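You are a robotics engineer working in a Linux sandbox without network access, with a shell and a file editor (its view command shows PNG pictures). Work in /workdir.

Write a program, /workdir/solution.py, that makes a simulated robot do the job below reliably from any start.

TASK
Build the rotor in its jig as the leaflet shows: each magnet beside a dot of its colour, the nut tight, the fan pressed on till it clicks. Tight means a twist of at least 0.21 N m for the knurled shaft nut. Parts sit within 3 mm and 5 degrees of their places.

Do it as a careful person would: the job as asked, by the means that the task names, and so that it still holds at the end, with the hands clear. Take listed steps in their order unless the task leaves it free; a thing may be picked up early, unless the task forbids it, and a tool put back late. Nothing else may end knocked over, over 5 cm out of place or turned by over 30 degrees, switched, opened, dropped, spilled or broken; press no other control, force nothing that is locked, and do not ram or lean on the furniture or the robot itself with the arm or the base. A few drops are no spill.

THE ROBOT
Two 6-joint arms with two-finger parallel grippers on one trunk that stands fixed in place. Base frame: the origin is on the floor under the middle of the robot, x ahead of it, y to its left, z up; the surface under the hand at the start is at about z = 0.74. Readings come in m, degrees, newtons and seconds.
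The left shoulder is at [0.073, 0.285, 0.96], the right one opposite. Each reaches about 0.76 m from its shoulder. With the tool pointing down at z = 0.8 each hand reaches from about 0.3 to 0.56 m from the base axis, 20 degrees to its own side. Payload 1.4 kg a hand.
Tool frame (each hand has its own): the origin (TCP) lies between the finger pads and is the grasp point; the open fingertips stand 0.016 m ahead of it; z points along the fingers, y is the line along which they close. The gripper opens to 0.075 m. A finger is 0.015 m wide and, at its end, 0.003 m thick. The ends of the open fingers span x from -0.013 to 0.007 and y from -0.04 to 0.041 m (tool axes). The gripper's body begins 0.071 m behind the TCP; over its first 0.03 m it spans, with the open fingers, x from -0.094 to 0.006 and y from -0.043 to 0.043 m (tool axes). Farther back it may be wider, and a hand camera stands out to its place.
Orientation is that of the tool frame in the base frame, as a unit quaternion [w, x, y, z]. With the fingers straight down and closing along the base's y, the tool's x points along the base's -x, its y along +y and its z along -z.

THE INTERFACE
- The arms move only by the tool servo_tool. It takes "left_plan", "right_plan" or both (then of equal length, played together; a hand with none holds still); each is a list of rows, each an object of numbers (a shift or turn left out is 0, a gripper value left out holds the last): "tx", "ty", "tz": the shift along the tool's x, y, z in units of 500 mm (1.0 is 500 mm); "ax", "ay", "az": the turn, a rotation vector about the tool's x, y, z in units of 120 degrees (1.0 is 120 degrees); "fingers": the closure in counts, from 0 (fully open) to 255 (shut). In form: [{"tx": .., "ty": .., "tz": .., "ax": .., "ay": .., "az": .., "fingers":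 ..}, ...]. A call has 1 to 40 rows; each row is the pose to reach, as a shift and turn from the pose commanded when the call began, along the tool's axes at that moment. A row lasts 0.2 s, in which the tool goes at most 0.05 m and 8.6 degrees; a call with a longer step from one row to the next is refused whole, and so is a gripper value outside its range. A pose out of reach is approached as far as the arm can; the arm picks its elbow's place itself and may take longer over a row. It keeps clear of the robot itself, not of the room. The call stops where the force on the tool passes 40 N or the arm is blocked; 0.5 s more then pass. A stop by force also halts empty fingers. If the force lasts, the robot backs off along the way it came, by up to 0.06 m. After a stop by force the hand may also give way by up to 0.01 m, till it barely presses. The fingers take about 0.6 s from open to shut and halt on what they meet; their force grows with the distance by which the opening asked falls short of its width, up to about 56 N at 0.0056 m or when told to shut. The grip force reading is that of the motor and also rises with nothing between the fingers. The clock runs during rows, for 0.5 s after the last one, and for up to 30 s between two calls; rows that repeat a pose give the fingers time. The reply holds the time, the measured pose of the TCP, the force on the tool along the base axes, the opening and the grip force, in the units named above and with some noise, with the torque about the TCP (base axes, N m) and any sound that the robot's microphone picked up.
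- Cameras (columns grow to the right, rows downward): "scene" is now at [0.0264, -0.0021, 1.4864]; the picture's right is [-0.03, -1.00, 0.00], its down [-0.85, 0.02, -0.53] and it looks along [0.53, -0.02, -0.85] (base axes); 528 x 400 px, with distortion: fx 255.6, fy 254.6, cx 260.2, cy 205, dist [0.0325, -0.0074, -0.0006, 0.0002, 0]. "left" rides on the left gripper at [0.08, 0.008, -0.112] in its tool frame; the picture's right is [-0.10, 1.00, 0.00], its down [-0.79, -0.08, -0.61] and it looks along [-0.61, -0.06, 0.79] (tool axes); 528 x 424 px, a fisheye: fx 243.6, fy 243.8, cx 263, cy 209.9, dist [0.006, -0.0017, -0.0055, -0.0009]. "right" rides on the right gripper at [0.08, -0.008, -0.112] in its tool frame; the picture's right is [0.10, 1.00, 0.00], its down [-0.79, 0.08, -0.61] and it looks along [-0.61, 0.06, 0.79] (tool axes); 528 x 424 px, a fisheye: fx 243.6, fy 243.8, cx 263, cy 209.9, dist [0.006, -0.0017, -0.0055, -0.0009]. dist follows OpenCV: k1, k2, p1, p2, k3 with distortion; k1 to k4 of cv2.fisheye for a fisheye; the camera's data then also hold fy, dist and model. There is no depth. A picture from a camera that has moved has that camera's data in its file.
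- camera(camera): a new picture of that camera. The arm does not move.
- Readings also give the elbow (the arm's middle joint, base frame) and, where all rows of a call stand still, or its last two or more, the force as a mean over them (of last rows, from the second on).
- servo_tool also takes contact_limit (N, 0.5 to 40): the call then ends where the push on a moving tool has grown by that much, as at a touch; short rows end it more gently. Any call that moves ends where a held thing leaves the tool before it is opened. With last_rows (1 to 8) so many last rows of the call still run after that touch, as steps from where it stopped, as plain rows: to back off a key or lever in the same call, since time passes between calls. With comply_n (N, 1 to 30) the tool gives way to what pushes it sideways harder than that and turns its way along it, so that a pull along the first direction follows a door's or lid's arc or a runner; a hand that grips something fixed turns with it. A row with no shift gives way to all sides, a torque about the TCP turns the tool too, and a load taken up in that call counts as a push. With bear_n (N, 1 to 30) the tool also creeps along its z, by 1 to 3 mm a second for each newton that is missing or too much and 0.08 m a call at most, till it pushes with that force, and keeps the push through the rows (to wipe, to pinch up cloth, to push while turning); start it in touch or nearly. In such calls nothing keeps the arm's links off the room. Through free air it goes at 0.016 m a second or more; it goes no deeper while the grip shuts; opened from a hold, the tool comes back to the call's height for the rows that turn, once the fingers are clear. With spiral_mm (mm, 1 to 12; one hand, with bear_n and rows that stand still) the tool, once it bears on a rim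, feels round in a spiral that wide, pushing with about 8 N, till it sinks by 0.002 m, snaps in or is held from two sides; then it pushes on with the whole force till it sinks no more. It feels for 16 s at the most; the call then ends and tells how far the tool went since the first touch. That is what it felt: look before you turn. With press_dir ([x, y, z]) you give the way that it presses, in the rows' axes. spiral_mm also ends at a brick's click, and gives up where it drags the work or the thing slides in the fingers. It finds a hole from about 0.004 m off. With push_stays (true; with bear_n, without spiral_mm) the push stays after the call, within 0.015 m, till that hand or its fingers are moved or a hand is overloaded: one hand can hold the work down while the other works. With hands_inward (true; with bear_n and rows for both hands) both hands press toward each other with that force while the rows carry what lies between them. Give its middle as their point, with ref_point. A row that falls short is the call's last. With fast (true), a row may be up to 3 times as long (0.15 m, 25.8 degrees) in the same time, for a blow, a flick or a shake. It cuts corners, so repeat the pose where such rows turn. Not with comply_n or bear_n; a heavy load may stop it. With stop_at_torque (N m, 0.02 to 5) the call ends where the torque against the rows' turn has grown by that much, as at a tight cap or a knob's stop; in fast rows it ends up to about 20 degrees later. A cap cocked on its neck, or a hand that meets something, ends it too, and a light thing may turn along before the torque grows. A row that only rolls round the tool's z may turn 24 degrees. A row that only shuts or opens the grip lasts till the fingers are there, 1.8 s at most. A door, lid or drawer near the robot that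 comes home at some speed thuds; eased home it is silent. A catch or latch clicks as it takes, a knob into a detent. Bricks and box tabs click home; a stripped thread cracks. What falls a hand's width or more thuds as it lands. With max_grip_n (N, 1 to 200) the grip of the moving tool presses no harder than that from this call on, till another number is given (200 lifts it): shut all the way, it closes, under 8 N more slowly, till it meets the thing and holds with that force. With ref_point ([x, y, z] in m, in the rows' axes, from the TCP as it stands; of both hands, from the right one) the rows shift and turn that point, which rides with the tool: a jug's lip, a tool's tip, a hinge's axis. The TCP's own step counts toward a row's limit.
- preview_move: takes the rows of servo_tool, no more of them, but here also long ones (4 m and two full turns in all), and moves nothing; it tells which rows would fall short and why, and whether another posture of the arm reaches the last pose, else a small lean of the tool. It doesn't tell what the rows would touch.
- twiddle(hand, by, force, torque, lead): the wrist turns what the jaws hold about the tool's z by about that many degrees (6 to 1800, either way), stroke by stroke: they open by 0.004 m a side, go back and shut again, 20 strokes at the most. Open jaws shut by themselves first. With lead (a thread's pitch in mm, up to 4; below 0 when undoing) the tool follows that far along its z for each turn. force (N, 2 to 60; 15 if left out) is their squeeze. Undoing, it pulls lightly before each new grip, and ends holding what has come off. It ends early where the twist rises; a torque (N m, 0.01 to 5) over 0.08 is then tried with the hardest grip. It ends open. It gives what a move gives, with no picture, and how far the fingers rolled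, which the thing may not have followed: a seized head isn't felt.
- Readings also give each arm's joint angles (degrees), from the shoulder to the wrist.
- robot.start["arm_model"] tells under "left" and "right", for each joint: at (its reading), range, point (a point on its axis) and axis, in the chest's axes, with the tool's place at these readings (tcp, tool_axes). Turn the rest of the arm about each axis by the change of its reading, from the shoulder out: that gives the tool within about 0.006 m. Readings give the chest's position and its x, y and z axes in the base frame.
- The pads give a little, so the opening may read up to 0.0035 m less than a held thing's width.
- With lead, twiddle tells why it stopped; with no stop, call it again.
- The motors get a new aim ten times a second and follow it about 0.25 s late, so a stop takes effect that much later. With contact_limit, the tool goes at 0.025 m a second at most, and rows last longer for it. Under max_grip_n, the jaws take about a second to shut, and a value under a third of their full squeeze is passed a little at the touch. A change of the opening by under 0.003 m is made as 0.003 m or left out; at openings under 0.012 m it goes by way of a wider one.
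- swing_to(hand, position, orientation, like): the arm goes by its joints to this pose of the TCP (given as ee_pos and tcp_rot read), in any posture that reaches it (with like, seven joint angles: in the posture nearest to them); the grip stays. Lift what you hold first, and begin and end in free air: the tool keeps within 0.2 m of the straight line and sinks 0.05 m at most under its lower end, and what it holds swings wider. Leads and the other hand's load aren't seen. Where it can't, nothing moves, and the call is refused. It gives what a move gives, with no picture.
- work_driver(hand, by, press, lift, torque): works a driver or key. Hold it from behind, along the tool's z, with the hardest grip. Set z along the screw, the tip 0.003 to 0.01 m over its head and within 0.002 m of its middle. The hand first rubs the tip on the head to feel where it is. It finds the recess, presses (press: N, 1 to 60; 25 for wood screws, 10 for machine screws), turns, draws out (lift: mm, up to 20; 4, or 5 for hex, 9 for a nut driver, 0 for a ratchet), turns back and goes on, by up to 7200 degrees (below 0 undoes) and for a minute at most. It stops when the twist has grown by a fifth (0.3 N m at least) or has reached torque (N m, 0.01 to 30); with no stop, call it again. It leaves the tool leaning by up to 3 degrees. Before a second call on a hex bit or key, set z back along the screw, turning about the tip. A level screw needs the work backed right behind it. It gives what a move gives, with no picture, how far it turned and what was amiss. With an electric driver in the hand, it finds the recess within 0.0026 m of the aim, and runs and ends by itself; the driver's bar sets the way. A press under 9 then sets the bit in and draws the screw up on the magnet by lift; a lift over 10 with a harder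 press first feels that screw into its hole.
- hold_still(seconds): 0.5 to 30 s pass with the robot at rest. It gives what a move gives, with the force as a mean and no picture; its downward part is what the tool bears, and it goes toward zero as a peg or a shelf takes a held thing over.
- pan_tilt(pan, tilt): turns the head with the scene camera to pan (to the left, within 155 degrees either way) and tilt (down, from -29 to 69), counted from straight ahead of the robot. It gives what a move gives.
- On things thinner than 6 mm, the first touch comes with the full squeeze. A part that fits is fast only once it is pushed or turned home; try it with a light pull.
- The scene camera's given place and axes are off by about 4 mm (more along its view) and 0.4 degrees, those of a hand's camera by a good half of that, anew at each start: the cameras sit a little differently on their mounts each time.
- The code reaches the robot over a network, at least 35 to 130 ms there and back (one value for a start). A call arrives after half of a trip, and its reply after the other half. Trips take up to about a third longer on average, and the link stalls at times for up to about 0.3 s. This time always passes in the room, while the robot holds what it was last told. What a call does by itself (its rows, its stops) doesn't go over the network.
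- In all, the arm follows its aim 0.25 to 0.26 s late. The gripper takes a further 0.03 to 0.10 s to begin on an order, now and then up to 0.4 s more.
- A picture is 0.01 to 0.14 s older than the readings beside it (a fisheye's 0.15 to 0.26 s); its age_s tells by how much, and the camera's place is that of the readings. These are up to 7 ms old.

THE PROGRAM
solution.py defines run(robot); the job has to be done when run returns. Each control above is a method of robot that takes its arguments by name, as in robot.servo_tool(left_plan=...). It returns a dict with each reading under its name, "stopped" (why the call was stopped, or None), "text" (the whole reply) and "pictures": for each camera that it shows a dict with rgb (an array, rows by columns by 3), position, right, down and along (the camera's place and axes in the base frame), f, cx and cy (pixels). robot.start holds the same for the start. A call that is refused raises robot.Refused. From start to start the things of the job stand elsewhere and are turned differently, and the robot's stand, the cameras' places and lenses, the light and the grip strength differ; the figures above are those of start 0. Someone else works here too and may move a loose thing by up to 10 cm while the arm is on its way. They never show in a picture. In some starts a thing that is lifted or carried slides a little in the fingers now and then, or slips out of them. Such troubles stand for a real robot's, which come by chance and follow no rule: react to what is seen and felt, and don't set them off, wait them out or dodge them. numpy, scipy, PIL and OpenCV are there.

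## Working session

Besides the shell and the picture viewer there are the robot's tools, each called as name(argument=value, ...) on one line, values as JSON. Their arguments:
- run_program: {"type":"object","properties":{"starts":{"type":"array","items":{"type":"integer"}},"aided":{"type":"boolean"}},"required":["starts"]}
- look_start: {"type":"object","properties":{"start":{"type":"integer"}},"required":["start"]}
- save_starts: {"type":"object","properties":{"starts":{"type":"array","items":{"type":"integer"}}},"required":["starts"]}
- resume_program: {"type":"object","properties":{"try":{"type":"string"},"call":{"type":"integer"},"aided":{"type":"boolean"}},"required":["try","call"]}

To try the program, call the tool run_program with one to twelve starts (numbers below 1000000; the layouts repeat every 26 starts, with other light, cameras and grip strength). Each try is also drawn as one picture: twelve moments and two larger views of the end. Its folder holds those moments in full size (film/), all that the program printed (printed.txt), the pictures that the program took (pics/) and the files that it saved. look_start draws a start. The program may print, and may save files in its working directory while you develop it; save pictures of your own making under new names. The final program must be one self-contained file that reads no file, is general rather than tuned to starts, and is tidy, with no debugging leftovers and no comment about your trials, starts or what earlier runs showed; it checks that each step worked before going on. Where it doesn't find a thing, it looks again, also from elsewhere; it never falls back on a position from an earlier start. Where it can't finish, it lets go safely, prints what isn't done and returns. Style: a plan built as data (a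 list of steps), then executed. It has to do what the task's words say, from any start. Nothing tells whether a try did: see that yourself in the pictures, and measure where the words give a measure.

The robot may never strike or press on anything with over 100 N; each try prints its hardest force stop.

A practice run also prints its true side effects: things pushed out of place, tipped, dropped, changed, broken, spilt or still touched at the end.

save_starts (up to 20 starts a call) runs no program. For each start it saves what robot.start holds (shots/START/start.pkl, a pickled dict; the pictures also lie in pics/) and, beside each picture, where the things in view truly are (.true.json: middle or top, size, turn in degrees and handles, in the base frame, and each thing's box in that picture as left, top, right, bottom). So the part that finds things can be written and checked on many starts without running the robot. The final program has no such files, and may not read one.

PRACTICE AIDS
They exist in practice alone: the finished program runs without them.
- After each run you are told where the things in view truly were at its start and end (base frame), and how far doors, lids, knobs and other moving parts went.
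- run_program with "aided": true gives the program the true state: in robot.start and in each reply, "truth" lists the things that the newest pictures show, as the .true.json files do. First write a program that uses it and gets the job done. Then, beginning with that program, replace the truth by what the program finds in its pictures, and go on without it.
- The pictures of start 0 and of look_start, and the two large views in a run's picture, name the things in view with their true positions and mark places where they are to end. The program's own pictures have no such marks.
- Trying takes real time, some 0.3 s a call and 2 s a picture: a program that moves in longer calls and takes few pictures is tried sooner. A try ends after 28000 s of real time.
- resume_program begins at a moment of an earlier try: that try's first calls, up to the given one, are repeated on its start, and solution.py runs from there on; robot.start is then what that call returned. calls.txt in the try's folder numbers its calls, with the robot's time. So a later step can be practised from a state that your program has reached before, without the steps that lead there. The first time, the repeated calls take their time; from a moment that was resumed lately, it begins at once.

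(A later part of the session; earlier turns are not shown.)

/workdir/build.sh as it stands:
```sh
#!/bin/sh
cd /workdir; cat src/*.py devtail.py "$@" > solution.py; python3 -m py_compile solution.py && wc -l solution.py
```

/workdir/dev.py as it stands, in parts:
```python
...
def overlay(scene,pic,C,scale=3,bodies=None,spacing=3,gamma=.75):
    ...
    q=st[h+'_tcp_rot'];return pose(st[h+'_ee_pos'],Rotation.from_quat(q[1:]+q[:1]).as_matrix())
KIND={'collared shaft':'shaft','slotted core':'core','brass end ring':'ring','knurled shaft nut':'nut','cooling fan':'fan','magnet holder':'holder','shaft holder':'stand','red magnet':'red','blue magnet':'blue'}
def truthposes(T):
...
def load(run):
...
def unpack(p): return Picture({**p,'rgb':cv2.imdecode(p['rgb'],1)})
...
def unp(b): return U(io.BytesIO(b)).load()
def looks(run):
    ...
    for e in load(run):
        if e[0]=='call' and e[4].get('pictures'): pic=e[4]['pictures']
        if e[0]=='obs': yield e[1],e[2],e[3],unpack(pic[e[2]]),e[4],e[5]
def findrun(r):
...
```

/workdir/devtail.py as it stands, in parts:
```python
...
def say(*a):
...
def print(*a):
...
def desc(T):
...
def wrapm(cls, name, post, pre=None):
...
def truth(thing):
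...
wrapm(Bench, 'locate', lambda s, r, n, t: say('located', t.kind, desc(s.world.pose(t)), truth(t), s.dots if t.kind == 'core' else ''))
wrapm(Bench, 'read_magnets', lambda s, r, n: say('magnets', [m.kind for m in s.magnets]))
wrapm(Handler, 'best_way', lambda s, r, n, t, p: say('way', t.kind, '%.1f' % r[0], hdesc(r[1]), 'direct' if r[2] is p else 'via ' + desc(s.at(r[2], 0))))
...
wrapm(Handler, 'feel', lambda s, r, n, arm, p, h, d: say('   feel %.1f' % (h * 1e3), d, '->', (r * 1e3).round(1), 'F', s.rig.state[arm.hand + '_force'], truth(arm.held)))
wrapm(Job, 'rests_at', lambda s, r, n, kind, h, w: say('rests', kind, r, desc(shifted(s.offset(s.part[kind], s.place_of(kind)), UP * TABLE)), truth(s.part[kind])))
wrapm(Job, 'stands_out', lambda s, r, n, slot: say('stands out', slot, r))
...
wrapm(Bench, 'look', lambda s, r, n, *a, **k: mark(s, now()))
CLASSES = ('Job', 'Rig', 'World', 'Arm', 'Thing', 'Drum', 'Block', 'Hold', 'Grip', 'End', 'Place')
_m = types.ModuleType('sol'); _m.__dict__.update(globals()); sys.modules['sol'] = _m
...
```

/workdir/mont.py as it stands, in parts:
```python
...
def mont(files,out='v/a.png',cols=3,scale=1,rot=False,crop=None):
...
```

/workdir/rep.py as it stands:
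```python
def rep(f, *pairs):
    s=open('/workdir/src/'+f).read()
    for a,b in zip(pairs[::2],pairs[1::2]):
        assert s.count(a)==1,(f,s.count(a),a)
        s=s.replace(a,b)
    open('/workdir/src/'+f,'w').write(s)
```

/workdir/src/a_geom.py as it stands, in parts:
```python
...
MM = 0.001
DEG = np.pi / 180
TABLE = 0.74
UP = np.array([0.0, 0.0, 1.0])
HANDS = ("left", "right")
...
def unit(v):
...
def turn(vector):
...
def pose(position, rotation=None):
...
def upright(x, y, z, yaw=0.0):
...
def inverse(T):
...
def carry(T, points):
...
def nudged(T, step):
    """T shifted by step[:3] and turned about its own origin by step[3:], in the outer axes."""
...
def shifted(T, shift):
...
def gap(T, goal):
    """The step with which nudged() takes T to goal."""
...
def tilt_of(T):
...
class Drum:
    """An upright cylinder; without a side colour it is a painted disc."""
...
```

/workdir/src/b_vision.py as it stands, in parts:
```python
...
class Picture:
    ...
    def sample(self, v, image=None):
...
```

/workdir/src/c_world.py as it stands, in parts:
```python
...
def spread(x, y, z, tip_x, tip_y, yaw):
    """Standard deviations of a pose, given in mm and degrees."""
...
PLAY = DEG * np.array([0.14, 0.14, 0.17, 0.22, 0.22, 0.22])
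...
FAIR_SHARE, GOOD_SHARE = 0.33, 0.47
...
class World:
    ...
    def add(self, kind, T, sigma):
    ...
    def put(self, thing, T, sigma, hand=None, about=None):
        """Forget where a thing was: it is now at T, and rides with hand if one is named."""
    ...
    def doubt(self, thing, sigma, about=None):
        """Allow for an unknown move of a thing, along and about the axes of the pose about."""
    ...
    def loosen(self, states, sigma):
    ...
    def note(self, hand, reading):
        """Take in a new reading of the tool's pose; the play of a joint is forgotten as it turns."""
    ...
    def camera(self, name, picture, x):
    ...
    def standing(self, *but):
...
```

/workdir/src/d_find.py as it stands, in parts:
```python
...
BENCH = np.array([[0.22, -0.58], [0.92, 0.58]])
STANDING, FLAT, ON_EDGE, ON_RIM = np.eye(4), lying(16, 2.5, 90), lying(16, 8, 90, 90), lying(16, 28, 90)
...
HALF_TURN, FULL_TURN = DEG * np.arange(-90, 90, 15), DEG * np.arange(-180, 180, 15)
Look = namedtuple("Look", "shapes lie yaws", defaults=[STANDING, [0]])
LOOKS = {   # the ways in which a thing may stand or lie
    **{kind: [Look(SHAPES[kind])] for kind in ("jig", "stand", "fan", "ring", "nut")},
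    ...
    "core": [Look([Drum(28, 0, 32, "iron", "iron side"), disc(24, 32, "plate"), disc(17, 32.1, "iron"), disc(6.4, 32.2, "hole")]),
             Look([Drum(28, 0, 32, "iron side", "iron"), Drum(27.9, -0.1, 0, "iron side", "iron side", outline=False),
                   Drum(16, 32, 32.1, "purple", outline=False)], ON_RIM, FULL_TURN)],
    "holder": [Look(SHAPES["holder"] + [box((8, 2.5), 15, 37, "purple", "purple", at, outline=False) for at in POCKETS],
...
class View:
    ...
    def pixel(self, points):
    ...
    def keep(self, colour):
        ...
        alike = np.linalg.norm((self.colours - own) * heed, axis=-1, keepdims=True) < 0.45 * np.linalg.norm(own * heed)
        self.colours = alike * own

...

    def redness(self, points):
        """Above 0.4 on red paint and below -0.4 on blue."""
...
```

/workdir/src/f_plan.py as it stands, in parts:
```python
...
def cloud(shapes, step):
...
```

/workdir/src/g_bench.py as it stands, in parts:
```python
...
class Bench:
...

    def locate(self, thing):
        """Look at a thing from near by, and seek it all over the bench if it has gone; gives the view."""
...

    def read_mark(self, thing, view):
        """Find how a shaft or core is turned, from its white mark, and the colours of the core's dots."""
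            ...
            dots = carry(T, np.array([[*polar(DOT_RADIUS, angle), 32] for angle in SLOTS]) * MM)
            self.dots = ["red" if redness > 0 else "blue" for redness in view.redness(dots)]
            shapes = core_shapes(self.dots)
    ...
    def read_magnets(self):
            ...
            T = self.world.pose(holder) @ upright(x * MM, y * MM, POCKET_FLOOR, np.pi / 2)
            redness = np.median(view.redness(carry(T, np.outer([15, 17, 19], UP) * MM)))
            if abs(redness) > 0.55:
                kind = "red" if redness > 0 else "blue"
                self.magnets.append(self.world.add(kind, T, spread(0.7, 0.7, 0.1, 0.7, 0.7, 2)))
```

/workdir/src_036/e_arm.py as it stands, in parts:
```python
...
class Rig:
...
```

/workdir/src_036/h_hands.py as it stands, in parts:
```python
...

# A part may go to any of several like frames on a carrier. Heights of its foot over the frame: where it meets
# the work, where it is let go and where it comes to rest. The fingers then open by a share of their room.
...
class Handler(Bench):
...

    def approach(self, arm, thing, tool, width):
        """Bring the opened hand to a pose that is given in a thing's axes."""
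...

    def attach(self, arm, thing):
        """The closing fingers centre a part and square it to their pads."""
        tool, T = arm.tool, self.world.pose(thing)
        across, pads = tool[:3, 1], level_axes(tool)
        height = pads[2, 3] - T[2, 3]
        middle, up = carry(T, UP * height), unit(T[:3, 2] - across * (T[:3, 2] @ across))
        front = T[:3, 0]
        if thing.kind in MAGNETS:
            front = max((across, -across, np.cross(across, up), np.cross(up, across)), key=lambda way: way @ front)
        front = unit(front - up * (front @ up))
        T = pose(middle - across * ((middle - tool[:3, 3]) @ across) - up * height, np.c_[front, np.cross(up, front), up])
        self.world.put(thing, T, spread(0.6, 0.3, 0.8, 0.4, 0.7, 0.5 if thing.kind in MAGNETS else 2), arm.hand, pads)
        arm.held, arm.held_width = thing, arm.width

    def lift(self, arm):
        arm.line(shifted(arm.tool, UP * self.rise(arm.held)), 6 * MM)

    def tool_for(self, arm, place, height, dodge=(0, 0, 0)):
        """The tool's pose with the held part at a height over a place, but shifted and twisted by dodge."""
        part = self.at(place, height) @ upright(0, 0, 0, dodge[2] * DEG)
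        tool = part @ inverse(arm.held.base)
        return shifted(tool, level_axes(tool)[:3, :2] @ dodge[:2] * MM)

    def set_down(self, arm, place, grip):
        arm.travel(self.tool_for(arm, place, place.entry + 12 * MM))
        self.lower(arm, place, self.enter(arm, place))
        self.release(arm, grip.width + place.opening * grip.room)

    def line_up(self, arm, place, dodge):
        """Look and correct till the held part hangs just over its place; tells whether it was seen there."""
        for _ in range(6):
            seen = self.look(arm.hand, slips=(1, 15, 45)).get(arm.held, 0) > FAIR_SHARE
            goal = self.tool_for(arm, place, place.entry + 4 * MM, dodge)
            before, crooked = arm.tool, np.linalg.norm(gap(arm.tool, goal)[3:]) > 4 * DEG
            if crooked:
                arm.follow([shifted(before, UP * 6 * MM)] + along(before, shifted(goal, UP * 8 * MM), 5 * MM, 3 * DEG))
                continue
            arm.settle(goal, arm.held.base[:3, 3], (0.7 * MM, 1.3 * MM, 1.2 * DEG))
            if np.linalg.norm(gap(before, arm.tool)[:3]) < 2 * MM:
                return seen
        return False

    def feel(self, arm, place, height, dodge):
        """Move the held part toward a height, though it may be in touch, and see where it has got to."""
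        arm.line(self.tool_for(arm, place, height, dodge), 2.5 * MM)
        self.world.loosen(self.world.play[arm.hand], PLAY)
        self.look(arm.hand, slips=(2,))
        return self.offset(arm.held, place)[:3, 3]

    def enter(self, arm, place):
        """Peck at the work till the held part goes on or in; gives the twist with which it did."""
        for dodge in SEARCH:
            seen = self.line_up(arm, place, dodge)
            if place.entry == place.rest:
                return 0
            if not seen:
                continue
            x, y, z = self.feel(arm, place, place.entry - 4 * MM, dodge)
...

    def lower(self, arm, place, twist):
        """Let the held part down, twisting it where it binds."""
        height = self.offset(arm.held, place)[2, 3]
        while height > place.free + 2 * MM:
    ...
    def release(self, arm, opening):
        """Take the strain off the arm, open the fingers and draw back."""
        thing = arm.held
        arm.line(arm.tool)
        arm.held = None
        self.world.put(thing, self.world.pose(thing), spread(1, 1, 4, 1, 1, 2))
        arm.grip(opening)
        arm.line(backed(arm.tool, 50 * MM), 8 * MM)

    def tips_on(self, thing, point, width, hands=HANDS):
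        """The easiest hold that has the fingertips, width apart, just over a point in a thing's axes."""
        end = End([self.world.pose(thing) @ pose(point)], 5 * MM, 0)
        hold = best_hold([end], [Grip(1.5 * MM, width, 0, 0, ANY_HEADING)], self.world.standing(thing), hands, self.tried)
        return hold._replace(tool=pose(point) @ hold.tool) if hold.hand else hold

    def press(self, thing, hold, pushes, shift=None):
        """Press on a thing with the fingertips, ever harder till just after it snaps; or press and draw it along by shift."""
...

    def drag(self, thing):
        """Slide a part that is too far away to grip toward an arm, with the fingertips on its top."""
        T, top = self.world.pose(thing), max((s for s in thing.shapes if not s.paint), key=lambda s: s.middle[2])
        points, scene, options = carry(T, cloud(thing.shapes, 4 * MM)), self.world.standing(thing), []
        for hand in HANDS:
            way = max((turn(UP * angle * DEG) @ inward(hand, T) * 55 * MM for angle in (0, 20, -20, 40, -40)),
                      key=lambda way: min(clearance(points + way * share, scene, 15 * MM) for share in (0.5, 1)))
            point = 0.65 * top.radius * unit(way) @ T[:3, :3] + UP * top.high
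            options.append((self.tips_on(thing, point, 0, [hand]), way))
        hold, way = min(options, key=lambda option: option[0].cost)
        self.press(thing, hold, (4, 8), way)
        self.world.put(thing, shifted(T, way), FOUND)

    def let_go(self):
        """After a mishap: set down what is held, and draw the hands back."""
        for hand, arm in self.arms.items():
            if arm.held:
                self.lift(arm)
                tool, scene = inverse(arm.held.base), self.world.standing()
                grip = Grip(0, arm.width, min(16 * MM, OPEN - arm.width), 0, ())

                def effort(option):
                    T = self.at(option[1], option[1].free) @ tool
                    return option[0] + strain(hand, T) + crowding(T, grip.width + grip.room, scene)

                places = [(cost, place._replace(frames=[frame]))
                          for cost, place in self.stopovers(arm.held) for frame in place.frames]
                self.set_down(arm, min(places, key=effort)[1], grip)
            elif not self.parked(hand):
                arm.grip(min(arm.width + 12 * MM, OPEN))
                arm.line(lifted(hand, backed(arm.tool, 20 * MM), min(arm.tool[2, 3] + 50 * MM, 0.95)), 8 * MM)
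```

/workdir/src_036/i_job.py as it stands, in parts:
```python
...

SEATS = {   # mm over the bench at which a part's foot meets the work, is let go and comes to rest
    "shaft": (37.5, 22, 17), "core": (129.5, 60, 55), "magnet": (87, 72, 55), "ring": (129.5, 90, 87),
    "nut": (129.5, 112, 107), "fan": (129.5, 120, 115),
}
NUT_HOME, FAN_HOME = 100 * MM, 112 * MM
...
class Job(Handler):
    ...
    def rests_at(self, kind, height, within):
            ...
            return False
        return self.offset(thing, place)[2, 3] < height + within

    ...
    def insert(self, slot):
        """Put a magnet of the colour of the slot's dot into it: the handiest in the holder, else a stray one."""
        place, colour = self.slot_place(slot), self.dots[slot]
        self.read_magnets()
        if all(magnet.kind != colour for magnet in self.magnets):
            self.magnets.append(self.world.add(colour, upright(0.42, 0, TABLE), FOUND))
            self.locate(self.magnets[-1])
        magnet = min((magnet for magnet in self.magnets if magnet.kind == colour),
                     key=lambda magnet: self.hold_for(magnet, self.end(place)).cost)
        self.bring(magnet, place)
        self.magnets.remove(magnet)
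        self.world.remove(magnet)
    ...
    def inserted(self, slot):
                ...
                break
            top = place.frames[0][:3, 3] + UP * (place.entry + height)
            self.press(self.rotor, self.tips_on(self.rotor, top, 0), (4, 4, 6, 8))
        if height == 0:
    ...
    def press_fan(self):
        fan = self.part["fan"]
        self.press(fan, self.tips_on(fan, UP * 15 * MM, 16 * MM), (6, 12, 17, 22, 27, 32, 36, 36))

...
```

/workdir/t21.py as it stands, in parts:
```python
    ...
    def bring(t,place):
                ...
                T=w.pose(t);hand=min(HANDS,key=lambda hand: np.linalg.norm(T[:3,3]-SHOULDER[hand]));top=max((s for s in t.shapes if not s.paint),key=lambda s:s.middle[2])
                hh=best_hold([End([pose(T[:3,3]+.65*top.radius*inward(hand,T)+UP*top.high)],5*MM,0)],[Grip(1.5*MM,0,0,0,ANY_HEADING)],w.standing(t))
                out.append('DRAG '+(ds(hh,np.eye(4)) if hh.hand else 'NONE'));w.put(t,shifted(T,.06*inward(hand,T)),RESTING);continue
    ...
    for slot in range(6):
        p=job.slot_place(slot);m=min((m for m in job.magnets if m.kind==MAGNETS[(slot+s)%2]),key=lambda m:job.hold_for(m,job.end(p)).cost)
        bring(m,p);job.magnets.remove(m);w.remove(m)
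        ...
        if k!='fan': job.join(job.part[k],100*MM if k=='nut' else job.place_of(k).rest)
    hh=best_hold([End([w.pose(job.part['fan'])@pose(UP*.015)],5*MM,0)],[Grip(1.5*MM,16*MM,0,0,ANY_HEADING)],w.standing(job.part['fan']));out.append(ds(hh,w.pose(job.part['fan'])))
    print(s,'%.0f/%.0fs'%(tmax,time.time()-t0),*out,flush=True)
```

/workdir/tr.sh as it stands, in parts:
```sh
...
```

```bash
cd /workdir && python3 - <<'EOF'
from rep import rep
s=open('src/d_find.py').read()
a=s.index('    def redness(')
s=s[:a]+'''    def tints(self, points):
        """How much redder and how much bluer than the bench each point looks."""
        return self.picture.sample(((points - self.eye) @ self.camera[:3, :3])[None], self.colours)[0, :, 1:] * [1, -1]
'''
open('src/d_find.py','w').write(s)
rep('d_find.py','self.colours = alike * own','self.colours = alike * own.astype(np.float32)')
rep('g_bench.py',
'''["red" if redness > 0 else "blue" for redness in view.redness(dots)]''','''["red" if red - blue > 0.5 else "blue" for red, blue in view.tints(dots)]''',
'''            redness = np.median(view.redness(carry(T, np.outer([15, 17, 19], UP) * MM)))
            if abs(redness) > 0.55:
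                kind = "red" if redness > 0 else "blue"
                self.magnets.append(self.world.add(kind, T, spread(0.7, 0.7, 0.1, 0.7, 0.7, 2)))
''','''            red, blue = np.median(view.tints(carry(T, np.outer([16, 18, 20], UP) * MM)), axis=0)
            if red > 0.75 or blue > 0.12:
                self.magnets.append(self.world.add("red" if red > 0.75 else "blue", T, spread(0.7, 0.7, 0.1, 0.7, 0.7, 2)))
''')
s=open('src/h_hands.py').read()
a=s.index('# A part may go'); b=s.index('    def approach(')
s=s[:a]+'''# A part may go to any of several like frames on a carrier. Heights over the frame: where the part is in full view,
# where it meets the work, where it is let go and where it comes to rest. The fingers open by a share of their room.
Place = namedtuple("Place", "carrier frames show entry free rest opening")
ANY_YAW = [upright(0, 0, 0, yaw) for yaw in FULL_TURN]
# Where to peck, in mm along and across the hand's heading and degrees of twist. A part that meets a rim slides onward.
PECKS = [(0, 0, 0), (0, 0, 0), (-1.3, 0, 0), (1.3, 0, 0), (0, 1.2, 4), (0, -1.2, -4), (-2.8, 0, 0), (2.8, 0, 0),
         (0, 0, 9), (0, 0, -9)]
SLOT_PECKS = [(-1.3, 0, 0), (-1.3, 0, 0), (-2.7, 0, 0), (0, 0, 0), (-1.3, 0.8, 0), (-1.3, -0.8, 0), (-2.7, 0.8, 0),
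              (-2.7, -0.8, 0), (1.2, 0, 0), (-4, 0, 0)]
EASY_HOLD = 9


class Handler(Bench):
    """Picks parts up and puts them in places."""

    def origin(self, place):
        return self.world.pose(place.carrier) if place.carrier else pose(UP * TABLE)

    def at(self, place, height, frame=0):
        return self.origin(place) @ shifted(place.frames[frame], UP * height)

    def end(self, place):
        poses = [self.at(place, place.free, frame) for frame in range(len(place.frames))]
        return End(poses, place.show - place.free, place.opening)

    def offset(self, thing, place):
        """Where a thing is, counted from a place."""
        return carry(inverse(self.origin(place)), self.world.pose(thing)[:3, 3]) - place.frames[0][:3, 3]

    def rise(self, thing):
        """How far a part has to go straight up to come clear of everything."""
        points, scene = carry(self.world.pose(thing), cloud(thing.shapes, 3 * MM)), self.world.standing(thing)
        return next((up for up in MM * np.arange(20, 100, 5) if clearance(points + UP * up, scene) > 8 * MM), 100 * MM)

    def hold_for(self, thing, place, start=None):
        """The easiest hold for taking a part to a place, from where it is or from another place."""
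        here = self.end(start) if start else End([self.world.pose(thing)], self.rise(thing), 1)
        return best_hold([here, self.end(place)], GRIPS[thing.kind], self.world.standing(thing), failed=self.tried)

    def stopovers(self, thing, lie=STANDING):
        """Places where a part can be set down, each with a cost: free spots on the bench, and the shaft's stand."""
        scene, wobbly = self.world.standing(thing), thing.kind == "shaft" and lie is STANDING
        grid = [np.array([x, y, 0]) for x in np.arange(0.33, 0.61, 0.03) for y in np.arange(-0.39, 0.4, 0.03)]
        free = [spot for spot in grid if clearance(spot[None] + UP * (TABLE + 3 * MM), scene, 70 * MM) > 60 * MM]
        places = [(0, Place(self.part["stand"], ANY_YAW, *MM * np.array([40, 28, 12, 6]), 1))] if wobbly else []
        for y in (0, 0.14, -0.14, 0.28, -0.28):
            spot = min(free, key=lambda spot: np.hypot(spot[0] - 0.42, spot[1] - y))
            frames = [shifted(T, spot) @ lie for T in ANY_YAW]
            places.append((20 * wobbly, Place(None, frames, 12 * MM, 0, -2 * MM if lie is STANDING else MM, 0, 1)))
        return places

    def lie_of(self, thing):
        T = self.world.pose(thing)
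        return min((look.lie for look in LOOKS[thing.kind]), key=lambda lie: tilt_of(T @ inverse(lie)))

    def bring(self, thing, place):
        """Move a part to its place; where no one grip serves, set it down on the way or draw it nearer."""
        for _ in range(5):
            cost, hold, stop = self.best_way(thing, place)
            if cost == np.inf:
                self.drag(thing)
            else:
                arm = self.pick(thing, hold)
                self.set_down(arm, stop._replace(frames=[stop.frames[hold.picks[1]]]), hold.grip)
                if stop is place:
                    return
            self.locate(thing)
        raise Trouble(f"no grip on the {thing.kind} serves")

    def best_way(self, thing, place):
        """The cost, the first hold and the first stop of the easiest way to a place; a toppled part is first stood up."""
        lie = self.lie_of(thing)
        goals = [(0, place)] if lie is STANDING else self.stopovers(thing)
        ways = [(cost + hold.cost, hold, goal) for cost, goal in goals for hold in [self.hold_for(thing, goal)]]
        easy = EASY_HOLD * (1 if lie is STANDING else 2)
        for cost, stop in self.stopovers(thing, lie):
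            for frames in [[frame] for frame in stop.frames] if thing.kind in KEYED + MAGNETS else [stop.frames]:
                there, room = stop._replace(frames=frames), min(way[0] for way in ways) - easy - cost
                first = self.hold_for(thing, there) if room > 0 else NO_HOLD
                if first.cost < room:
                    second = min(more + self.hold_for(thing, goal, there).cost for more, goal in goals)
                    ways.append((easy + cost + first.cost + min(second, 60), first, there))
        return min(ways, key=lambda way: way[0])

'''+s[b:]
a=s.index('    def attach('); b=s.index('    def lift(')
s=s[:a]+'''    def attach(self, arm, thing):
        """The closing fingers centre a part and square it to their pads."""
        tool, T = arm.tool, self.world.pose(thing)
        across, pads = tool[:3, 1], level_axes(tool)
        own = across @ T[:3, :3]
        own = own * (np.abs(own) == np.abs(own).max() if thing.kind in MAGNETS or abs(own[2]) > 0.7 else [1, 1, 0])
        R = turn(np.cross(T[:3, :3] @ unit(own), across)) @ T[:3, :3]
        height = (pads[:3, 3] - T[:3, 3]) @ T[:3, 2]
        middle = carry(T, UP * height)
        T = pose(middle - across * ((middle - tool[:3, 3]) @ across) - R[:, 2] * height, R)
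        self.world.put(thing, T, spread(0.6, 0.3, 0.8, 0.4, 0.7, 0.5 if thing.kind in MAGNETS else 2), arm.hand, pads)
        arm.held, arm.held_width = thing, arm.width

'''+s[b:]
a=s.index('    def tool_for('); b=s.index('    def lower(')
s=s[:a]+'''    def tool_for(self, arm, place, height, dodge=(0, 0, 0)):
        """The tool's pose with the held part at a height over a place, but shifted and twisted by dodge."""
        tool = nudged(self.at(place, height), [0, 0, 0, 0, 0, dodge[2] * DEG]) @ inverse(arm.held.base)
        return shifted(tool, level_axes(tool)[:3, :2] @ dodge[:2] * MM)

    def set_down(self, arm, place, grip):
        thing, twist = arm.held, 0
        arm.travel(self.tool_for(arm, place, place.show))
        if place.carrier:
            twist = self.enter(arm, place)
        else:
            self.sees_held(arm)
            self.line_up(arm, place, place.show)
        self.lower(arm, place, twist)
        self.release(arm, grip.width + place.opening * grip.room)
        self.world.put(thing, self.at(place, place.rest), RESTING)

    def sees_held(self, arm):
        """See how the held part sits in the fingers, even if it has slid a good way."""
        return self.look(arm.hand, slips=(4, 15, 45)).get(arm.held, 0) > FAIR_SHARE

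    def line_up(self, arm, place, height, dodge=(0, 0, 0)):
        """Look and correct till the held part hangs at a height over its place."""
        arm.line(self.tool_for(arm, place, height, dodge), 6 * MM)
        for _ in range(5):
            self.look(arm.hand)
            before = arm.tool
            arm.settle(self.tool_for(arm, place, height, dodge), arm.held.base[:3, 3], (0.6 * MM, 1.3 * MM, 1.2 * DEG))
            if np.linalg.norm(gap(before, arm.tool)[:3]) < 2 * MM:
                return

    def feel(self, arm, place, height, dodge):
        """Move the held part toward a height, though it may be in touch, and see where it has got to."""
        arm.line(self.tool_for(arm, place, height, dodge), 2.5 * MM)
        self.world.loosen(self.world.play[arm.hand], PLAY)
        self.look(arm.hand, slips=(2,))
        return self.offset(arm.held, place)

    def enter(self, arm, place):
        """Peck at the work till the held part goes on or in; gives the twist with which it did."""
        magnet = arm.held.kind in MAGNETS
        for dodge in SLOT_PECKS if magnet else PECKS:
            if self.sees_held(arm):
                self.line_up(arm, place, place.entry + 4 * MM, dodge)
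                x, y, z = self.feel(arm, place, place.entry - 4 * MM, dodge)
                if z < place.entry - 1.3 * MM or np.hypot(x, y) < (1.5 if magnet else 3 + np.hypot(*dodge[:2])) * MM:
                    if self.feel(arm, place, place.entry - 9 * MM, (0, 0, 0) if magnet else dodge)[2] < place.entry - 4.5 * MM:
                        return dodge[2]
                arm.follow(along(arm.tool, self.tool_for(arm, place, place.entry + 6 * MM), 4 * MM, DEG), rest=0)
            arm.line(self.tool_for(arm, place, place.show, dodge))
        self.tried.append(arm.tool)
        raise Trouble(f"the {arm.held.kind} won't go on")

'''+s[b:]
a=s.index('    def tips_on('); b=s.index('    def press(')
s=s[:a]+'''    def tips_on(self, thing, point, width, hands=HANDS):
        """The easiest hold on a thing that has the fingertips, width apart, just over a point."""
        grip = grip_on(STANDING, 0, 1.5, width / MM, 0, 0, ANY_HEADING)
        hold = best_hold([End([pose(point)], 5 * MM, 0)], [grip], self.world.standing(thing), hands, self.tried)
        return hold._replace(tool=inverse(self.world.pose(thing)) @ pose(point) @ hold.tool) if hold.hand else hold

'''+s[b:]
a=s.index('    def drag(')
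s=s[:a]+'''    def drag(self, thing):
        """Slide a part that can't be gripped where it is toward an arm, with the fingertips on its top."""
        T, scene, options = self.world.pose(thing), self.world.standing(thing), []
        points = carry(T, cloud(thing.shapes, 4 * MM))
        top = points[points[:, 2] > points[:, 2].max() - MM]
        for hand in HANDS:
            way = max((turn(UP * angle * DEG) @ inward(hand, T) for angle in (0, 20, -20, 40, -40, 80, -80)),
                      key=lambda way: min(clearance(points + way * far * MM + UP * 3 * MM, scene, 15 * MM) for far in (20, 55)))
            point = top.mean(0) + 0.5 * np.ptp(top @ way) * way * (0.2 if self.toppled(thing) else 0.65)
            options.append((self.tips_on(thing, point, 0, [hand]), way * 55 * MM))
        hold, shift = min(options, key=lambda option: option[0].cost)
        self.press(thing, hold, (4, 8), shift)
        self.world.put(thing, shifted(T, shift), FOUND)

    def let_go(self):
        """After a mishap: set down what is held, and draw the hands back."""
        for hand, arm in self.arms.items():
            if arm.held:
                self.lift(arm)
                tool, scene = inverse(arm.held.base), self.world.standing()
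                grip = grip_on(STANDING, 0, 0, arm.width / MM, min(16, (OPEN - arm.width) / MM), 0, ())

                def effort(option):
                    T = self.at(option[1], option[1].free) @ tool
                    return option[0] + strain(hand, T) + crowding(T, grip.width + grip.room, scene)

                places = [(cost + 40 * (look.lie is not STANDING), place._replace(frames=[frame]))
                          for look in LOOKS[arm.held.kind]
                          for cost, place in self.stopovers(arm.held, look.lie) for frame in place.frames]
                self.set_down(arm, min(places, key=effort)[1], grip)
            elif not self.parked(hand):
                arm.grip(min(arm.width + 12 * MM, OPEN))
                arm.line(lifted(hand, backed(arm.tool, 20 * MM), min(arm.tool[2, 3] + 50 * MM, 0.95)), 8 * MM)
'''
open('src/h_hands.py','w').write(s)
rep('h_hands.py',
'height = self.offset(arm.held, place)[2, 3]','height = self.offset(arm.held, place)[2]',
'''        thing = arm.held
        arm.line(arm.tool)
        arm.held = None
        self.world.put(thing, self.world.pose(thing), spread(1, 1, 4, 1, 1, 2))
        arm.grip(opening)
''','''        arm.line(arm.tool)
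        self.world.put(arm.held, self.world.pose(arm.held), RESTING)
        arm.held = None
        arm.grip(opening)
''')
rep('i_job.py',
'''SEATS = {   # mm over the bench at which a part's foot meets the work, is let go and comes to rest
    "shaft": (37.5, 22, 17), "core": (129.5, 60, 55), "magnet": (87, 72, 55), "ring": (129.5, 90, 87),
    "nut": (129.5, 112, 107), "fan": (129.5, 120, 115),
}''','''SEATS = {   # mm over the bench at which a part's foot is in full view, meets the work, is let go and comes to rest
    "shaft": (49.5, 37.5, 22, 17), "core": (141.5, 129.5, 60, 55), "magnet": (122, 87, 72, 55),
    "ring": (141.5, 129.5, 90, 87), "nut": (141.5, 129.5, 112, 107), "fan": (141.5, 129.5, 120, 115),
}''',
'self.offset(thing, place)[2, 3] < height','self.offset(thing, place)[2] < height',
'''the handiest in the holder, else a stray one."""''','''one that has gone astray, else the handiest in the holder."""''',
'''        if all(magnet.kind != colour for magnet in self.magnets):
            self.magnets.append(self.world.add(colour, upright(0.42, 0, TABLE), FOUND))
            self.locate(self.magnets[-1])
        magnet = min((magnet for magnet in self.magnets if magnet.kind == colour),
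                     key=lambda magnet: self.hold_for(magnet, self.end(place)).cost)
        self.bring(magnet, place)
''','''        stock = [magnet for magnet in self.magnets if magnet.kind == colour]
        if len(stock) < self.dots[slot:].count(colour):
            stock = [self.world.add(colour, upright(*BENCH[1], TABLE), FOUND)]
            self.magnets += stock
            self.seek(stock[0])
        magnet = min(stock, key=lambda magnet: self.hold_for(magnet, place).cost)
        self.bring(magnet, place)
''',
'''            top = place.frames[0][:3, 3] + UP * (place.entry + height)
''','''            top = self.at(place, place.entry + height)[:3, 3]
''',
'self.tips_on(fan, UP * 15 * MM, 16 * MM)','self.tips_on(fan, carry(self.world.pose(fan), UP * 15 * MM), 16 * MM)')
s=open('src/g_bench.py').read()
a=s.index('    def locate(self, thing):'); b=s.index('    def read_mark(')
s=s[:a]+'''    def seek(self, thing):
        """Seek a thing all over the bench; gives a near view of it."""
        for overview in self.overviews():
            view = self.spot(thing, overview) and self.examine(thing)
            if view:
                return view
        raise Trouble(f"the {thing.kind} can't be found")

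    def locate(self, thing):
        """Look at a thing from near by, and seek it if it has gone; gives the view."""
        if thing.kind in MAGNETS or self.toppled(thing):
            view = self.examine(thing)
        else:
            thing.shapes = LOOKS[thing.kind][0].shapes
            self.world.doubt(thing, RESTING)
            view = self.inspect(thing, share=0.85 if thing.kind == "holder" else GOOD_SHARE)
        view = view or self.seek(thing)
        if thing.kind in KEYED and not self.toppled(thing):
            self.read_mark(thing, view)
        return view

'''+s[b:]
open('src/g_bench.py','w').write(s)
d=open('devtail.py').read()
d=d.replace("desc(shifted(s.offset(s.part[kind], s.place_of(kind)), UP * TABLE))","(s.offset(s.part[kind], s.place_of(kind)) * 1e3).round(1)")
d=d.replace("wrapm(Bench, 'read_magnets'","wrapm(Bench, 'spot', lambda s, r, n, t, v: say('spot', t.kind, r, desc(s.world.pose(t)), truth(t)))\nwrapm(Bench, 'examine', lambda s, r, n, t: say('examined', t.kind, bool(r), desc(s.world.pose(t)), truth(t)))\nwrapm(Bench, 'read_magnets'")
d=d.replace("'End', 'Place')","'End', 'Place', 'Look', 'Fit')")
open('devtail.py','w').write(d)
t=open('t21.py').read()
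t=t.replace("job.hold_for(m,job.end(p))","job.hold_for(m,p)").replace("[Grip(1.5*MM,0,0,0,ANY_HEADING)]","[grip_on(STANDING,0,1.5,0,0,0,ANY_HEADING)]").replace("[Grip(1.5*MM,16*MM,0,0,ANY_HEADING)]","[grip_on(STANDING,0,1.5,16,0,0,ANY_HEADING)]")
open('t21.py','w').write(t)
EOF
./build.sh && (python3 t21.py $(seq 0 12) > o1.txt 2>&1 & python3 t21.py $(seq 13 25) > o2.txt 2>&1; wait); cat o1.txt o2.txt | sed -E 's/\(p([0-9]+),-?[0-9]+\)/p\1/g'
```

```text
1887 solution.py
0 2/6s sh r2p42 co r1p33 r3p30 r3p30 rf4p35 r3p30 r3p30 rf5p35 ri r4p35 nu r1p32 r p30 104 fa r1p38 r3p33
1 1/6s sh l3p45 co r1p35 r2p33 r3p30 rf4p35 r3p30 r3p30 rf4p35 ri r2p40 nu r1p33 r p30 104 fa DRAG rf11p55 r4p48 r3p33
2 33/39s sh l1p30 co l10p45 l3p30 lf3p35 l4p33 l3p30 lf3p35 lf4p38 ri l1p30 nu r2p45 l p30 104 fa r2p45 l3p33
3 4/9s sh l2p35>>STAND l2p38 co l2p35 l3p38 r3p38 l4p38 l3p35 r5p43 lf5p43 ri l1p33 nu r1p40 l p30 104 fa r3p48 l3p35
4 3/8s sh l5p50 co l7p33 l3p35 r4p43 rf5p45 l4p38 r6p50 rf6p45 ri l1p33 nu r25p52 l p30 104 fa r4p45 l3p33
5 2/5s sh r2p40 co r4p38 r2p30 r3p33 rf5p35 r3p30 r3p30 rf5p35 ri r1p33 nu r4p45 r p30 104 fa r2p38 r3p33
6 1/4s sh l2p38 co l3p43 l3p38 lf4p38 l6p45 l6p43 lf4p40 lf5p45 ri l2p38 nu r3p48 l p45 104 fa r3p48 l3p40
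7 4/10s sh l2p33 co l3p40 l4p40 lf3p38 lf6p47 l10p55 lf6p50 lf5p45 ri l1p35 nu r13p50 l p35 104 fa r6p50 l3p35
8 3/10s sh r3p48>>STAND r3p45 co r6p30 r3p28 r3p28 rf4p35 r3p28 lf4p38 rf5p33 ri r1p30 nu r1p28 r p30 104 fa r0p30 r3p30
9 1/5s sh l1p35 co l1p35 r3p33 r3p33 rf4p35 l5p40 r5p38 rf5p35 ri l8p45 nu r1p35 l p35 104 fa r1p35 l3p35
10 11/16s sh l4p30 co l1p33 l3p33 lf3p35 lf4p38 l3p33 lf3p35 lf4p40 ri l1p30 nu l9p38 l p30 104 fa r3p48 l3p33
11 2/7s sh l1p30 co l2p35 l3p33 r3p35 lf4p38 l3p30 lf4p40 lf4p38 ri l1p30 nu r2p38 l p30 104 fa r1p40 l3p30
12 2/5s sh l2p33 co l4p35 l2p33 r4p43 l3p33 l4p40 r7p50 l3p43 ri l1p33 nu r3p48 l p30 104 fa r2p45 l3p33
13 3/8s sh l9p60>>STAND l4p48 co l2p38 r3p35 r3p33 rf5p35 r5p40 lf4p38 lf5p45 ri r1p35 nu r1p35 l p35 104 fa r1p38 l3p35
14 2/6s sh l3p33 co l4p35 l3p33 r3p30 rf4p35 r3p30 lf3p38 l2p35 ri l1p33 nu r1p33 l p30 104 fa r0p33 l3p33
15 1/4s sh l1p35 co l1p35 r3p35 r3p33 rf4p35 l4p40 lf4p40 rf4p38 ri l1p35 nu r1p38 l p35 104 fa r1p35 r3p35
16 2/7s sh l3p45 co r3p30 r2p30 r3p30 rf5p35 r3p30 r3p30 rf5p33 ri r1p33 nu r25p52 r p30 104 fa r1p35 r3p33
17 1/5s sh r1p35 co l4p43 r3p33 r3p33 rf5p35 r5p40 lf4p40 lf5p45 ri l1p35 nu r1p40 l p35 104 fa r1p35 l3p35
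18 14/41s sh l2p40 co l5p42 l3p33 lf4p38 l5p40 l4p40 r12p55 l3p35 ri l2p35 nu DRAG rf11p55 DRAG rf9p52 DRAG NONE l8p43 l p35 104 fa l3p43 l3p35
19 12/19s sh l4p45>>STAND l4p50 co l31p55 r4p43 r4p43 rf5p43 l6p50 lf5p45 l3p43 ri l2p43 nu r5p50 l p45 91 fa r2p43 l4p43
20 3/8s sh l3p43>>STAND r4p50 co r1p33 r2p33 r3p33 rf5p35 r3p30 r3p30 rf5p35 ri r1p33 nu r1p35 r p30 104 fa r1p35 r3p33
21 2/7s sh l1p30 co r2p40 l2p30 r3p35 l3p30 l3p30 lf3p35 l2p30 ri l1p30 nu l3p33 l p30 104 fa r1p40 l3p30
22 3/8s sh l2p38>>STAND l2p40 co l1p35 r3p33 r3p33 rf4p35 r5p40 r5p38 rf4p38 ri l1p35 nu r1p35 l p35 104 fa r1p35 l3p35
24 11/16s sh r4p48 co r3p35 r3p30 r3p30 rf4p35 r3p30 r4p30 rf4p35 ri l3p45 nu r10p38 r p30 104 fa r0p33 r3p33
25 2/8s sh l10p60 co l1p33 l3p33 r3p38 l4p35 l4p33 lf3p35 l3p35 ri l1p33 nu r4p48 l p30 104 fa r2p43 l3p35
```

```bash
cd /workdir && cat > t41.py <<'EOF'
# finder on toppled things: t41 run kind a b
from dev import *
run,kind,a,b=findrun(sys.argv[1]),sys.argv[2],int(sys.argv[3]),int(sys.argv[4])
NAMES = {'shaft': 'collared', 'core': 'core', 'red': 'red m', 'blue': 'blue m'}
class FB(Bench):
    def __init__(s,w): s.world=w;s.part={t.kind:t for t in w.things};s.part.setdefault('rotor',None)
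tr=None;last=0;ims=[]
for e in load(run):
    if e[0]=='call':
        tr=e[4].get('truth') or tr
        if e[4].get('pictures'): pics=e[4]['pictures']
    if e[0]=='obs' and a<=e[1]<=b and e[1]!=last or e[0]=='call' and a<=e[1]<=b and 'scene' in (e[4].get('pictures') or {}):
        last=e[1];name=e[2] if e[0]=='obs' else 'scene'
        if e[0]=='obs': w=unp(e[5])
        else:
            for h in HANDS: w.note(h,PARKED[h])
        if any(t.hand for t in w.things): continue
        pic=unpack(pics[name]);v=w.view(name,pic)
        if name!='scene' and v.eye[2]<TABLE+.2: continue
        T=[t for t in tr if NAMES[kind] in t['name'] and t['tilt']>20]
        if not T: continue
        t=[t for t in w.things if t.kind==kind]
        t=t[-1] if t else w.add(kind,pose(UP),FOUND)
        t0=time.time();B=FB(w);fits=[];f0=View.find
        def f(s,l): r=f0(s,l);fits.append(r[kind]);return r
        View.find=f;ok=B.spot(t,v);View.find=f0
        P=w.pose(t);mid=carry(P,UP*(.057 if kind=='shaft' else .016));T=T[0]
        print(e[1],name,ok,'%.2f'%fits[0].likeness,'tilt %.0f'%(tilt_of(P)/DEG),'x-up %.0f'%P[2,0],'axis %.0f'%(np.arctan2(-P[1,2],-P[0,2])/DEG),(mid-T['centre'])*1e3,'propped' if w.cover[t.states,t.states][2,2]>1e-5 else '','| true',T['tilt'],T['yaw'],np.array(T['centre'])*1e3,'%.1fs'%(time.time()-t0))
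        if len(ims)<12:
            u=v.pixel(np.array(T['centre']));k=w.things.index(t);sc=3 if kind in MAGNETS else 2
            im=cv2.getRectSubPix(overlay(w.scene(),pic,v.camera,sc,bodies=[k]),(240,240),(int(u[0]*sc),int(u[1]*sc)));im=np.ascontiguousarray(im if name=='scene' else im[::-1,::-1]);cv2.putText(im,'%d %s'%(e[1],name),(5,20),0,.6,(0,255,255),2);ims.append(im)
mont(ims,'v/a.png',cols=6)
EOF
python3 t41.py 036_start1 red 336 400; python3 t41.py 036_start7 blue 200 300; python3 t41.py 033_start3 core 112 150;  python3 t41.py 036_start18 blue 161 620
```

```text
336 right True 0.95 tilt 90 x-up 1 axis 75 [-0.11 -1.82  0.5 ]  | true 90 -18.0 [546.  64. 742.] 0.2s
338 right True 0.92 tilt 90 x-up 1 axis 75 [ 0.3  -2.95  0.5 ]  | true 90 -18.0 [546.  64. 742.] 0.2s
342 right True 0.96 tilt 90 x-up 1 axis 75 [ 0.76 -0.36  0.5 ]  | true 90 -18.0 [546.  64. 742.] 0.2s
345 scene True 0.92 tilt 90 x-up 1 axis 75 [0.58 0.59 0.5 ]  | true 90 -18.0 [546.  64. 742.] 0.1s
348 left True 0.96 tilt 90 x-up 1 axis 75 [ 0.96 -1.29  0.5 ]  | true 90 -18.0 [546.  64. 742.] 0.2s
362 right True 0.96 tilt 90 x-up 1 axis 75 [ 0.11 -0.81  0.5 ]  | true 90 -18.0 [546.  64. 742.] 0.2s
364 right True 0.92 tilt 90 x-up 1 axis 75 [ 0.28 -0.72  0.5 ]  | true 90 -18.0 [546.  64. 742.] 0.2s
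368 right True 0.95 tilt 90 x-up 1 axis 75 [1.08 0.08 0.5 ]  | true 90 -18.0 [546.  64. 742.] 0.2s
371 scene True 0.92 tilt 90 x-up 1 axis 75 [0.54 0.54 0.5 ]  | true 90 -18.0 [546.  64. 742.] 0.1s
374 left True 0.96 tilt 90 x-up 1 axis 75 [ 0.49 -0.68  0.5 ]  | true 90 -18.0 [546.  64. 742.] 0.2s
383 right True 0.95 tilt 90 x-up 1 axis 75 [ 0.9  -0.47  0.5 ]  | true 90 -18.0 [546.  64. 742.] 0.2s
385 right True 0.91 tilt 90 x-up 1 axis 75 [-0.97 -3.08  0.5 ]  | true 90 -18.0 [546.  64. 742.] 0.2s
389 right True 0.96 tilt 90 x-up 1 axis 75 [ 1.29 -0.39  0.5 ]  | true 90 -18.0 [546.  64. 742.] 0.2s
392 scene True 0.92 tilt 90 x-up 1 axis 75 [0.44 0.52 0.5 ]  | true 90 -18.0 [546.  64. 742.] 0.1s
396 left True 0.96 tilt 90 x-up 1 axis 75 [ 0.94 -1.49  0.5 ]  | true 90 -18.0 [546.  64. 742.] 0.2s
116 left True 0.63 tilt 90 x-up 1 axis 150 [-5.64  3.62  0.  ]  | true 90 10.0 [625. -39. 768.] 0.5s
118 left True 0.61 tilt 90 x-up 1 axis 165 [-19.76 -16.47   0.  ]  | true 90 10.0 [625. -39. 768.] 0.7s
121 scene True 0.72 tilt 90 x-up 1 axis -180 [-5.91  3.09  0.  ]  | true 90 10.0 [625. -39. 768.] 0.4s
125 right True 0.74 tilt 90 x-up 1 axis -150 [-3.35 -0.21  0.  ]  | true 90 10.0 [625. -39. 768.] 0.8s
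129 left True 0.64 tilt 90 x-up 1 axis 120 [4.35 5.8  0.  ]  | true 90 10.0 [625. -39. 768.] 0.6s
133 right True 0.72 tilt 90 x-up 1 axis -135 [-8.93  3.03  0.  ]  | true 90 10.0 [625. -39. 768.] 0.7s
137 left True 0.70 tilt 90 x-up 1 axis 135 [-18.17  -5.18   0.  ]  | true 90 10.0 [625. -39. 768.] 0.5s
141 right True 0.71 tilt 90 x-up 1 axis -135 [-8.86  1.7   0.  ]  | true 90 10.0 [625. -39. 768.] 0.7s
145 left True 0.62 tilt 90 x-up 1 axis 105 [0.74 5.62 0.  ]  | true 90 10.0 [625. -39. 768.] 0.4s
149 right True 0.69 tilt 90 x-up 1 axis -135 [-8.59  2.16  0.  ]  | true 90 10.0 [625. -39. 768.] 0.6s
169 left True 0.91 tilt 90 x-up 1 axis -30 [-1.99 -1.98 -4.5 ] propped | true 90 -114.0 [445. -67. 747.] 0.3s
175 right True 0.95 tilt 90 x-up 1 axis -30 [-2.05  4.65 -4.5 ] propped | true 90 -114.0 [445. -67. 747.] 0.4s
191 left True 0.91 tilt 90 x-up 1 axis -30 [-2.75 -2.51 -4.5 ] propped | true 90 -114.0 [445. -67. 747.] 0.2s
197 right True 0.95 tilt 90 x-up 1 axis -30 [-3.07  4.92 -4.5 ] propped | true 90 -114.0 [445. -67. 747.] 0.4s
358 left True 0.91 tilt 90 x-up 1 axis -30 [-2.46 -2.62 -4.5 ] propped | true 90 -114.0 [445. -67. 747.] 0.3s
364 right True 0.95 tilt 90 x-up 1 axis -30 [-2.25  4.41 -4.5 ] propped | true 90 -114.0 [445. -67. 747.] 0.3s
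500 left True 0.90 tilt 90 x-up 1 axis -30 [-0.83 -3.21 -4.5 ] propped | true 90 -115.0 [444. -67. 747.] 0.2s
505 right True 0.96 tilt 90 x-up 1 axis -30 [-1.86  4.88 -4.5 ] propped | true 90 -115.0 [444. -67. 747.] 0.3s
507 right True 0.95 tilt 90 x-up 1 axis -30 [-1.39  3.21 -4.5 ] propped | true 90 -115.0 [444. -67. 747.] 0.3s
520 left True 0.91 tilt 90 x-up 1 axis -30 [-1.95 -2.91 -4.5 ] propped | true 90 -115.0 [444. -67. 747.] 0.2sTraceback (most recent call last):
  File "/workdir/t41.py", line 32, in <module>
    mont(ims,'v/a.png',cols=6)
    ~~~~^^^^^^^^^^^^^^^^^^^^^^
  File "/workdir/mont.py", line 9, in mont
    h=max(i.shape[0] for i in ims);w=max(i.shape[1] for i in ims)
ValueError: max() iterable argument is empty
```

```bash
cd /workdir && python3 - <<'EOF'
from rep import rep
rep('d_find.py','''             Look([Drum(28, 0, 32, "iron side", "iron"), Drum(27.9, -0.1, 0, "iron side", "iron side", outline=False),
                   Drum(16, 32, 32.1, "purple", outline=False)], ON_RIM, FULL_TURN)],''',
'''             Look([Drum(28, 0, 32, "iron side", "iron side"), Drum(27.8, 0.1, 31.9, "iron", "iron", (0.4, 0), outline=False),
                   Drum(16, 32, 32.1, "purple", outline=False)], ON_RIM, FULL_TURN)],''')
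EOF
python3 t41.py 033_start3 core 112 160; ./tr.sh 036_start7 228 242 170; grep -n "TRUE" runs/036_start7/trace.txt | tail -8
```

```text
116 left True 0.70 tilt 90 x-up 1 axis -165 [-11.65 -13.36   0.  ]  | true 90 10.0 [625. -39. 768.] 0.5s
118 left True 0.65 tilt 90 x-up 1 axis -120 [ -6.86 -21.88   0.  ]  | true 90 10.0 [625. -39. 768.] 0.6s
121 scene True 0.78 tilt 90 x-up 1 axis 135 [-1.4   6.46  0.  ]  | true 90 10.0 [625. -39. 768.] 0.4s
125 right True 0.84 tilt 90 x-up 1 axis -75 [3.08 3.42 0.  ]  | true 90 10.0 [625. -39. 768.] 0.7s
129 left True 0.70 tilt 90 x-up 1 axis 105 [4.35 5.8  0.  ]  | true 90 10.0 [625. -39. 768.] 0.5s
133 right True 0.82 tilt 90 x-up 1 axis -90 [2.25 2.   0.  ]  | true 90 10.0 [625. -39. 768.] 0.7s
137 left True 0.76 tilt 90 x-up 1 axis -135 [ -3.3  -14.75   0.  ]  | true 90 10.0 [625. -39. 768.] 0.5s
141 right True 0.81 tilt 90 x-up 1 axis -75 [1.04 3.02 0.  ]  | true 90 10.0 [625. -39. 768.] 0.5s
145 left True 0.65 tilt 90 x-up 1 axis 105 [0.74 5.62 0.  ]  | true 90 10.0 [625. -39. 768.] 0.3s
149 right True 0.79 tilt 90 x-up 1 axis -90 [1.7  2.28 0.  ]  | true 90 10.0 [625. -39. 768.] 0.6s
151 right True 0.85 tilt 90 x-up 1 axis -90 [-2.63  2.14  0.  ]  | true 90 10.0 [625. -39. 768.] 0.6s
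153 right True 0.83 tilt 90 x-up 1 axis -90 [1.46 2.39 0.  ]  | true 90 10.0 [625. -39. 768.] 0.7s
155 right True 0.83 tilt 90 x-up 1 axis -90 [-0.39  1.5   0.  ]  | true 90 10.0 [625. -39. 768.] 0.4s
157 right True 0.82 tilt 90 x-up 1 axis -90 [2.63 2.58 0.  ]  | true 90 10.0 [625. -39. 768.] 0.9s
159 right True 0.76 tilt 90 x-up 1 axis -90 [0.04 1.38 0.  ]  | true 90 10.0 [625. -39. 768.] 0.4s
 #232 look r [ 0.6 -0.5 0.8] ho99 ji90 fa85 nu8 ro64
located holder (495.6 -106.6 0.1) tilt 0.1,0.0 yaw -71.8 TRUE (489 -105 0) tilt 0 yaw 19 
magnets ['blue', 'red', 'blue']
way blue 9.2 left cost 9.2 w16 pitch 55 direct
 #235 st l 200 F [-1.5, -1.6, -1.6] w 28.2 g 0.0
 #238 look l [-2.1 -0.1 -2. ] ho89 ji64 fa76 nu0 ro58 bl55 re80 bl61
 #239 settle 1 [-1.4 -0.2 -1.5]
 #240 look l [-0.8 -0.1 -1.1] ho72 ji87 ro68 bl13 re60 bl12
!! put a magnet into slot 4: the blue isn't where it was
 #241 st l 200 F [-0.1, -0.5, 0.0] w 40.2 g 0.1
221:attached blue (534.1 -144.4 4.8) tilt 0.1,-0.2 yaw 16.8 TRUE (529 -141 5) tilt 1 yaw 18
235:   feel -3.0 (0, 0, 0) -> [-0.1 -0.9  1.4] F [-0.5, -1.5, 12.9] TRUE (405 3 0) tilt 90 yaw 5
237:   feel -3.0 (0, 0, 2) -> [-0.  -0.6  1.6] F [-3.3, -3.4, 10.2] TRUE (405 3 0) tilt 90 yaw 5
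240:   feel -3.0 (0, 0, -2) -> [ 0.2 -0.1  1.6] F [-0.8, -2.8, 17.0] TRUE (405 3 0) tilt 90 yaw 5
244:located blue (388.4 0.2 1.1) tilt -0.3,-0.1 yaw -17.6 TRUE (383 0 0) tilt 0 yaw -15 
256:located holder (497.0 -106.2 -0.4) tilt -0.1,0.2 yaw -71.8 TRUE (491 -104 0) tilt 0 yaw 19 
260:located blue (418.1 7.6 -0.0) tilt 0.0,0.0 yaw 12.4 TRUE (405 3 0) tilt 90 yaw 5 
270:located holder (497.1 -106.4 -0.4) tilt -0.1,0.2 yaw -71.6 TRUE (491 -104 0) tilt 0 yaw 19 
```

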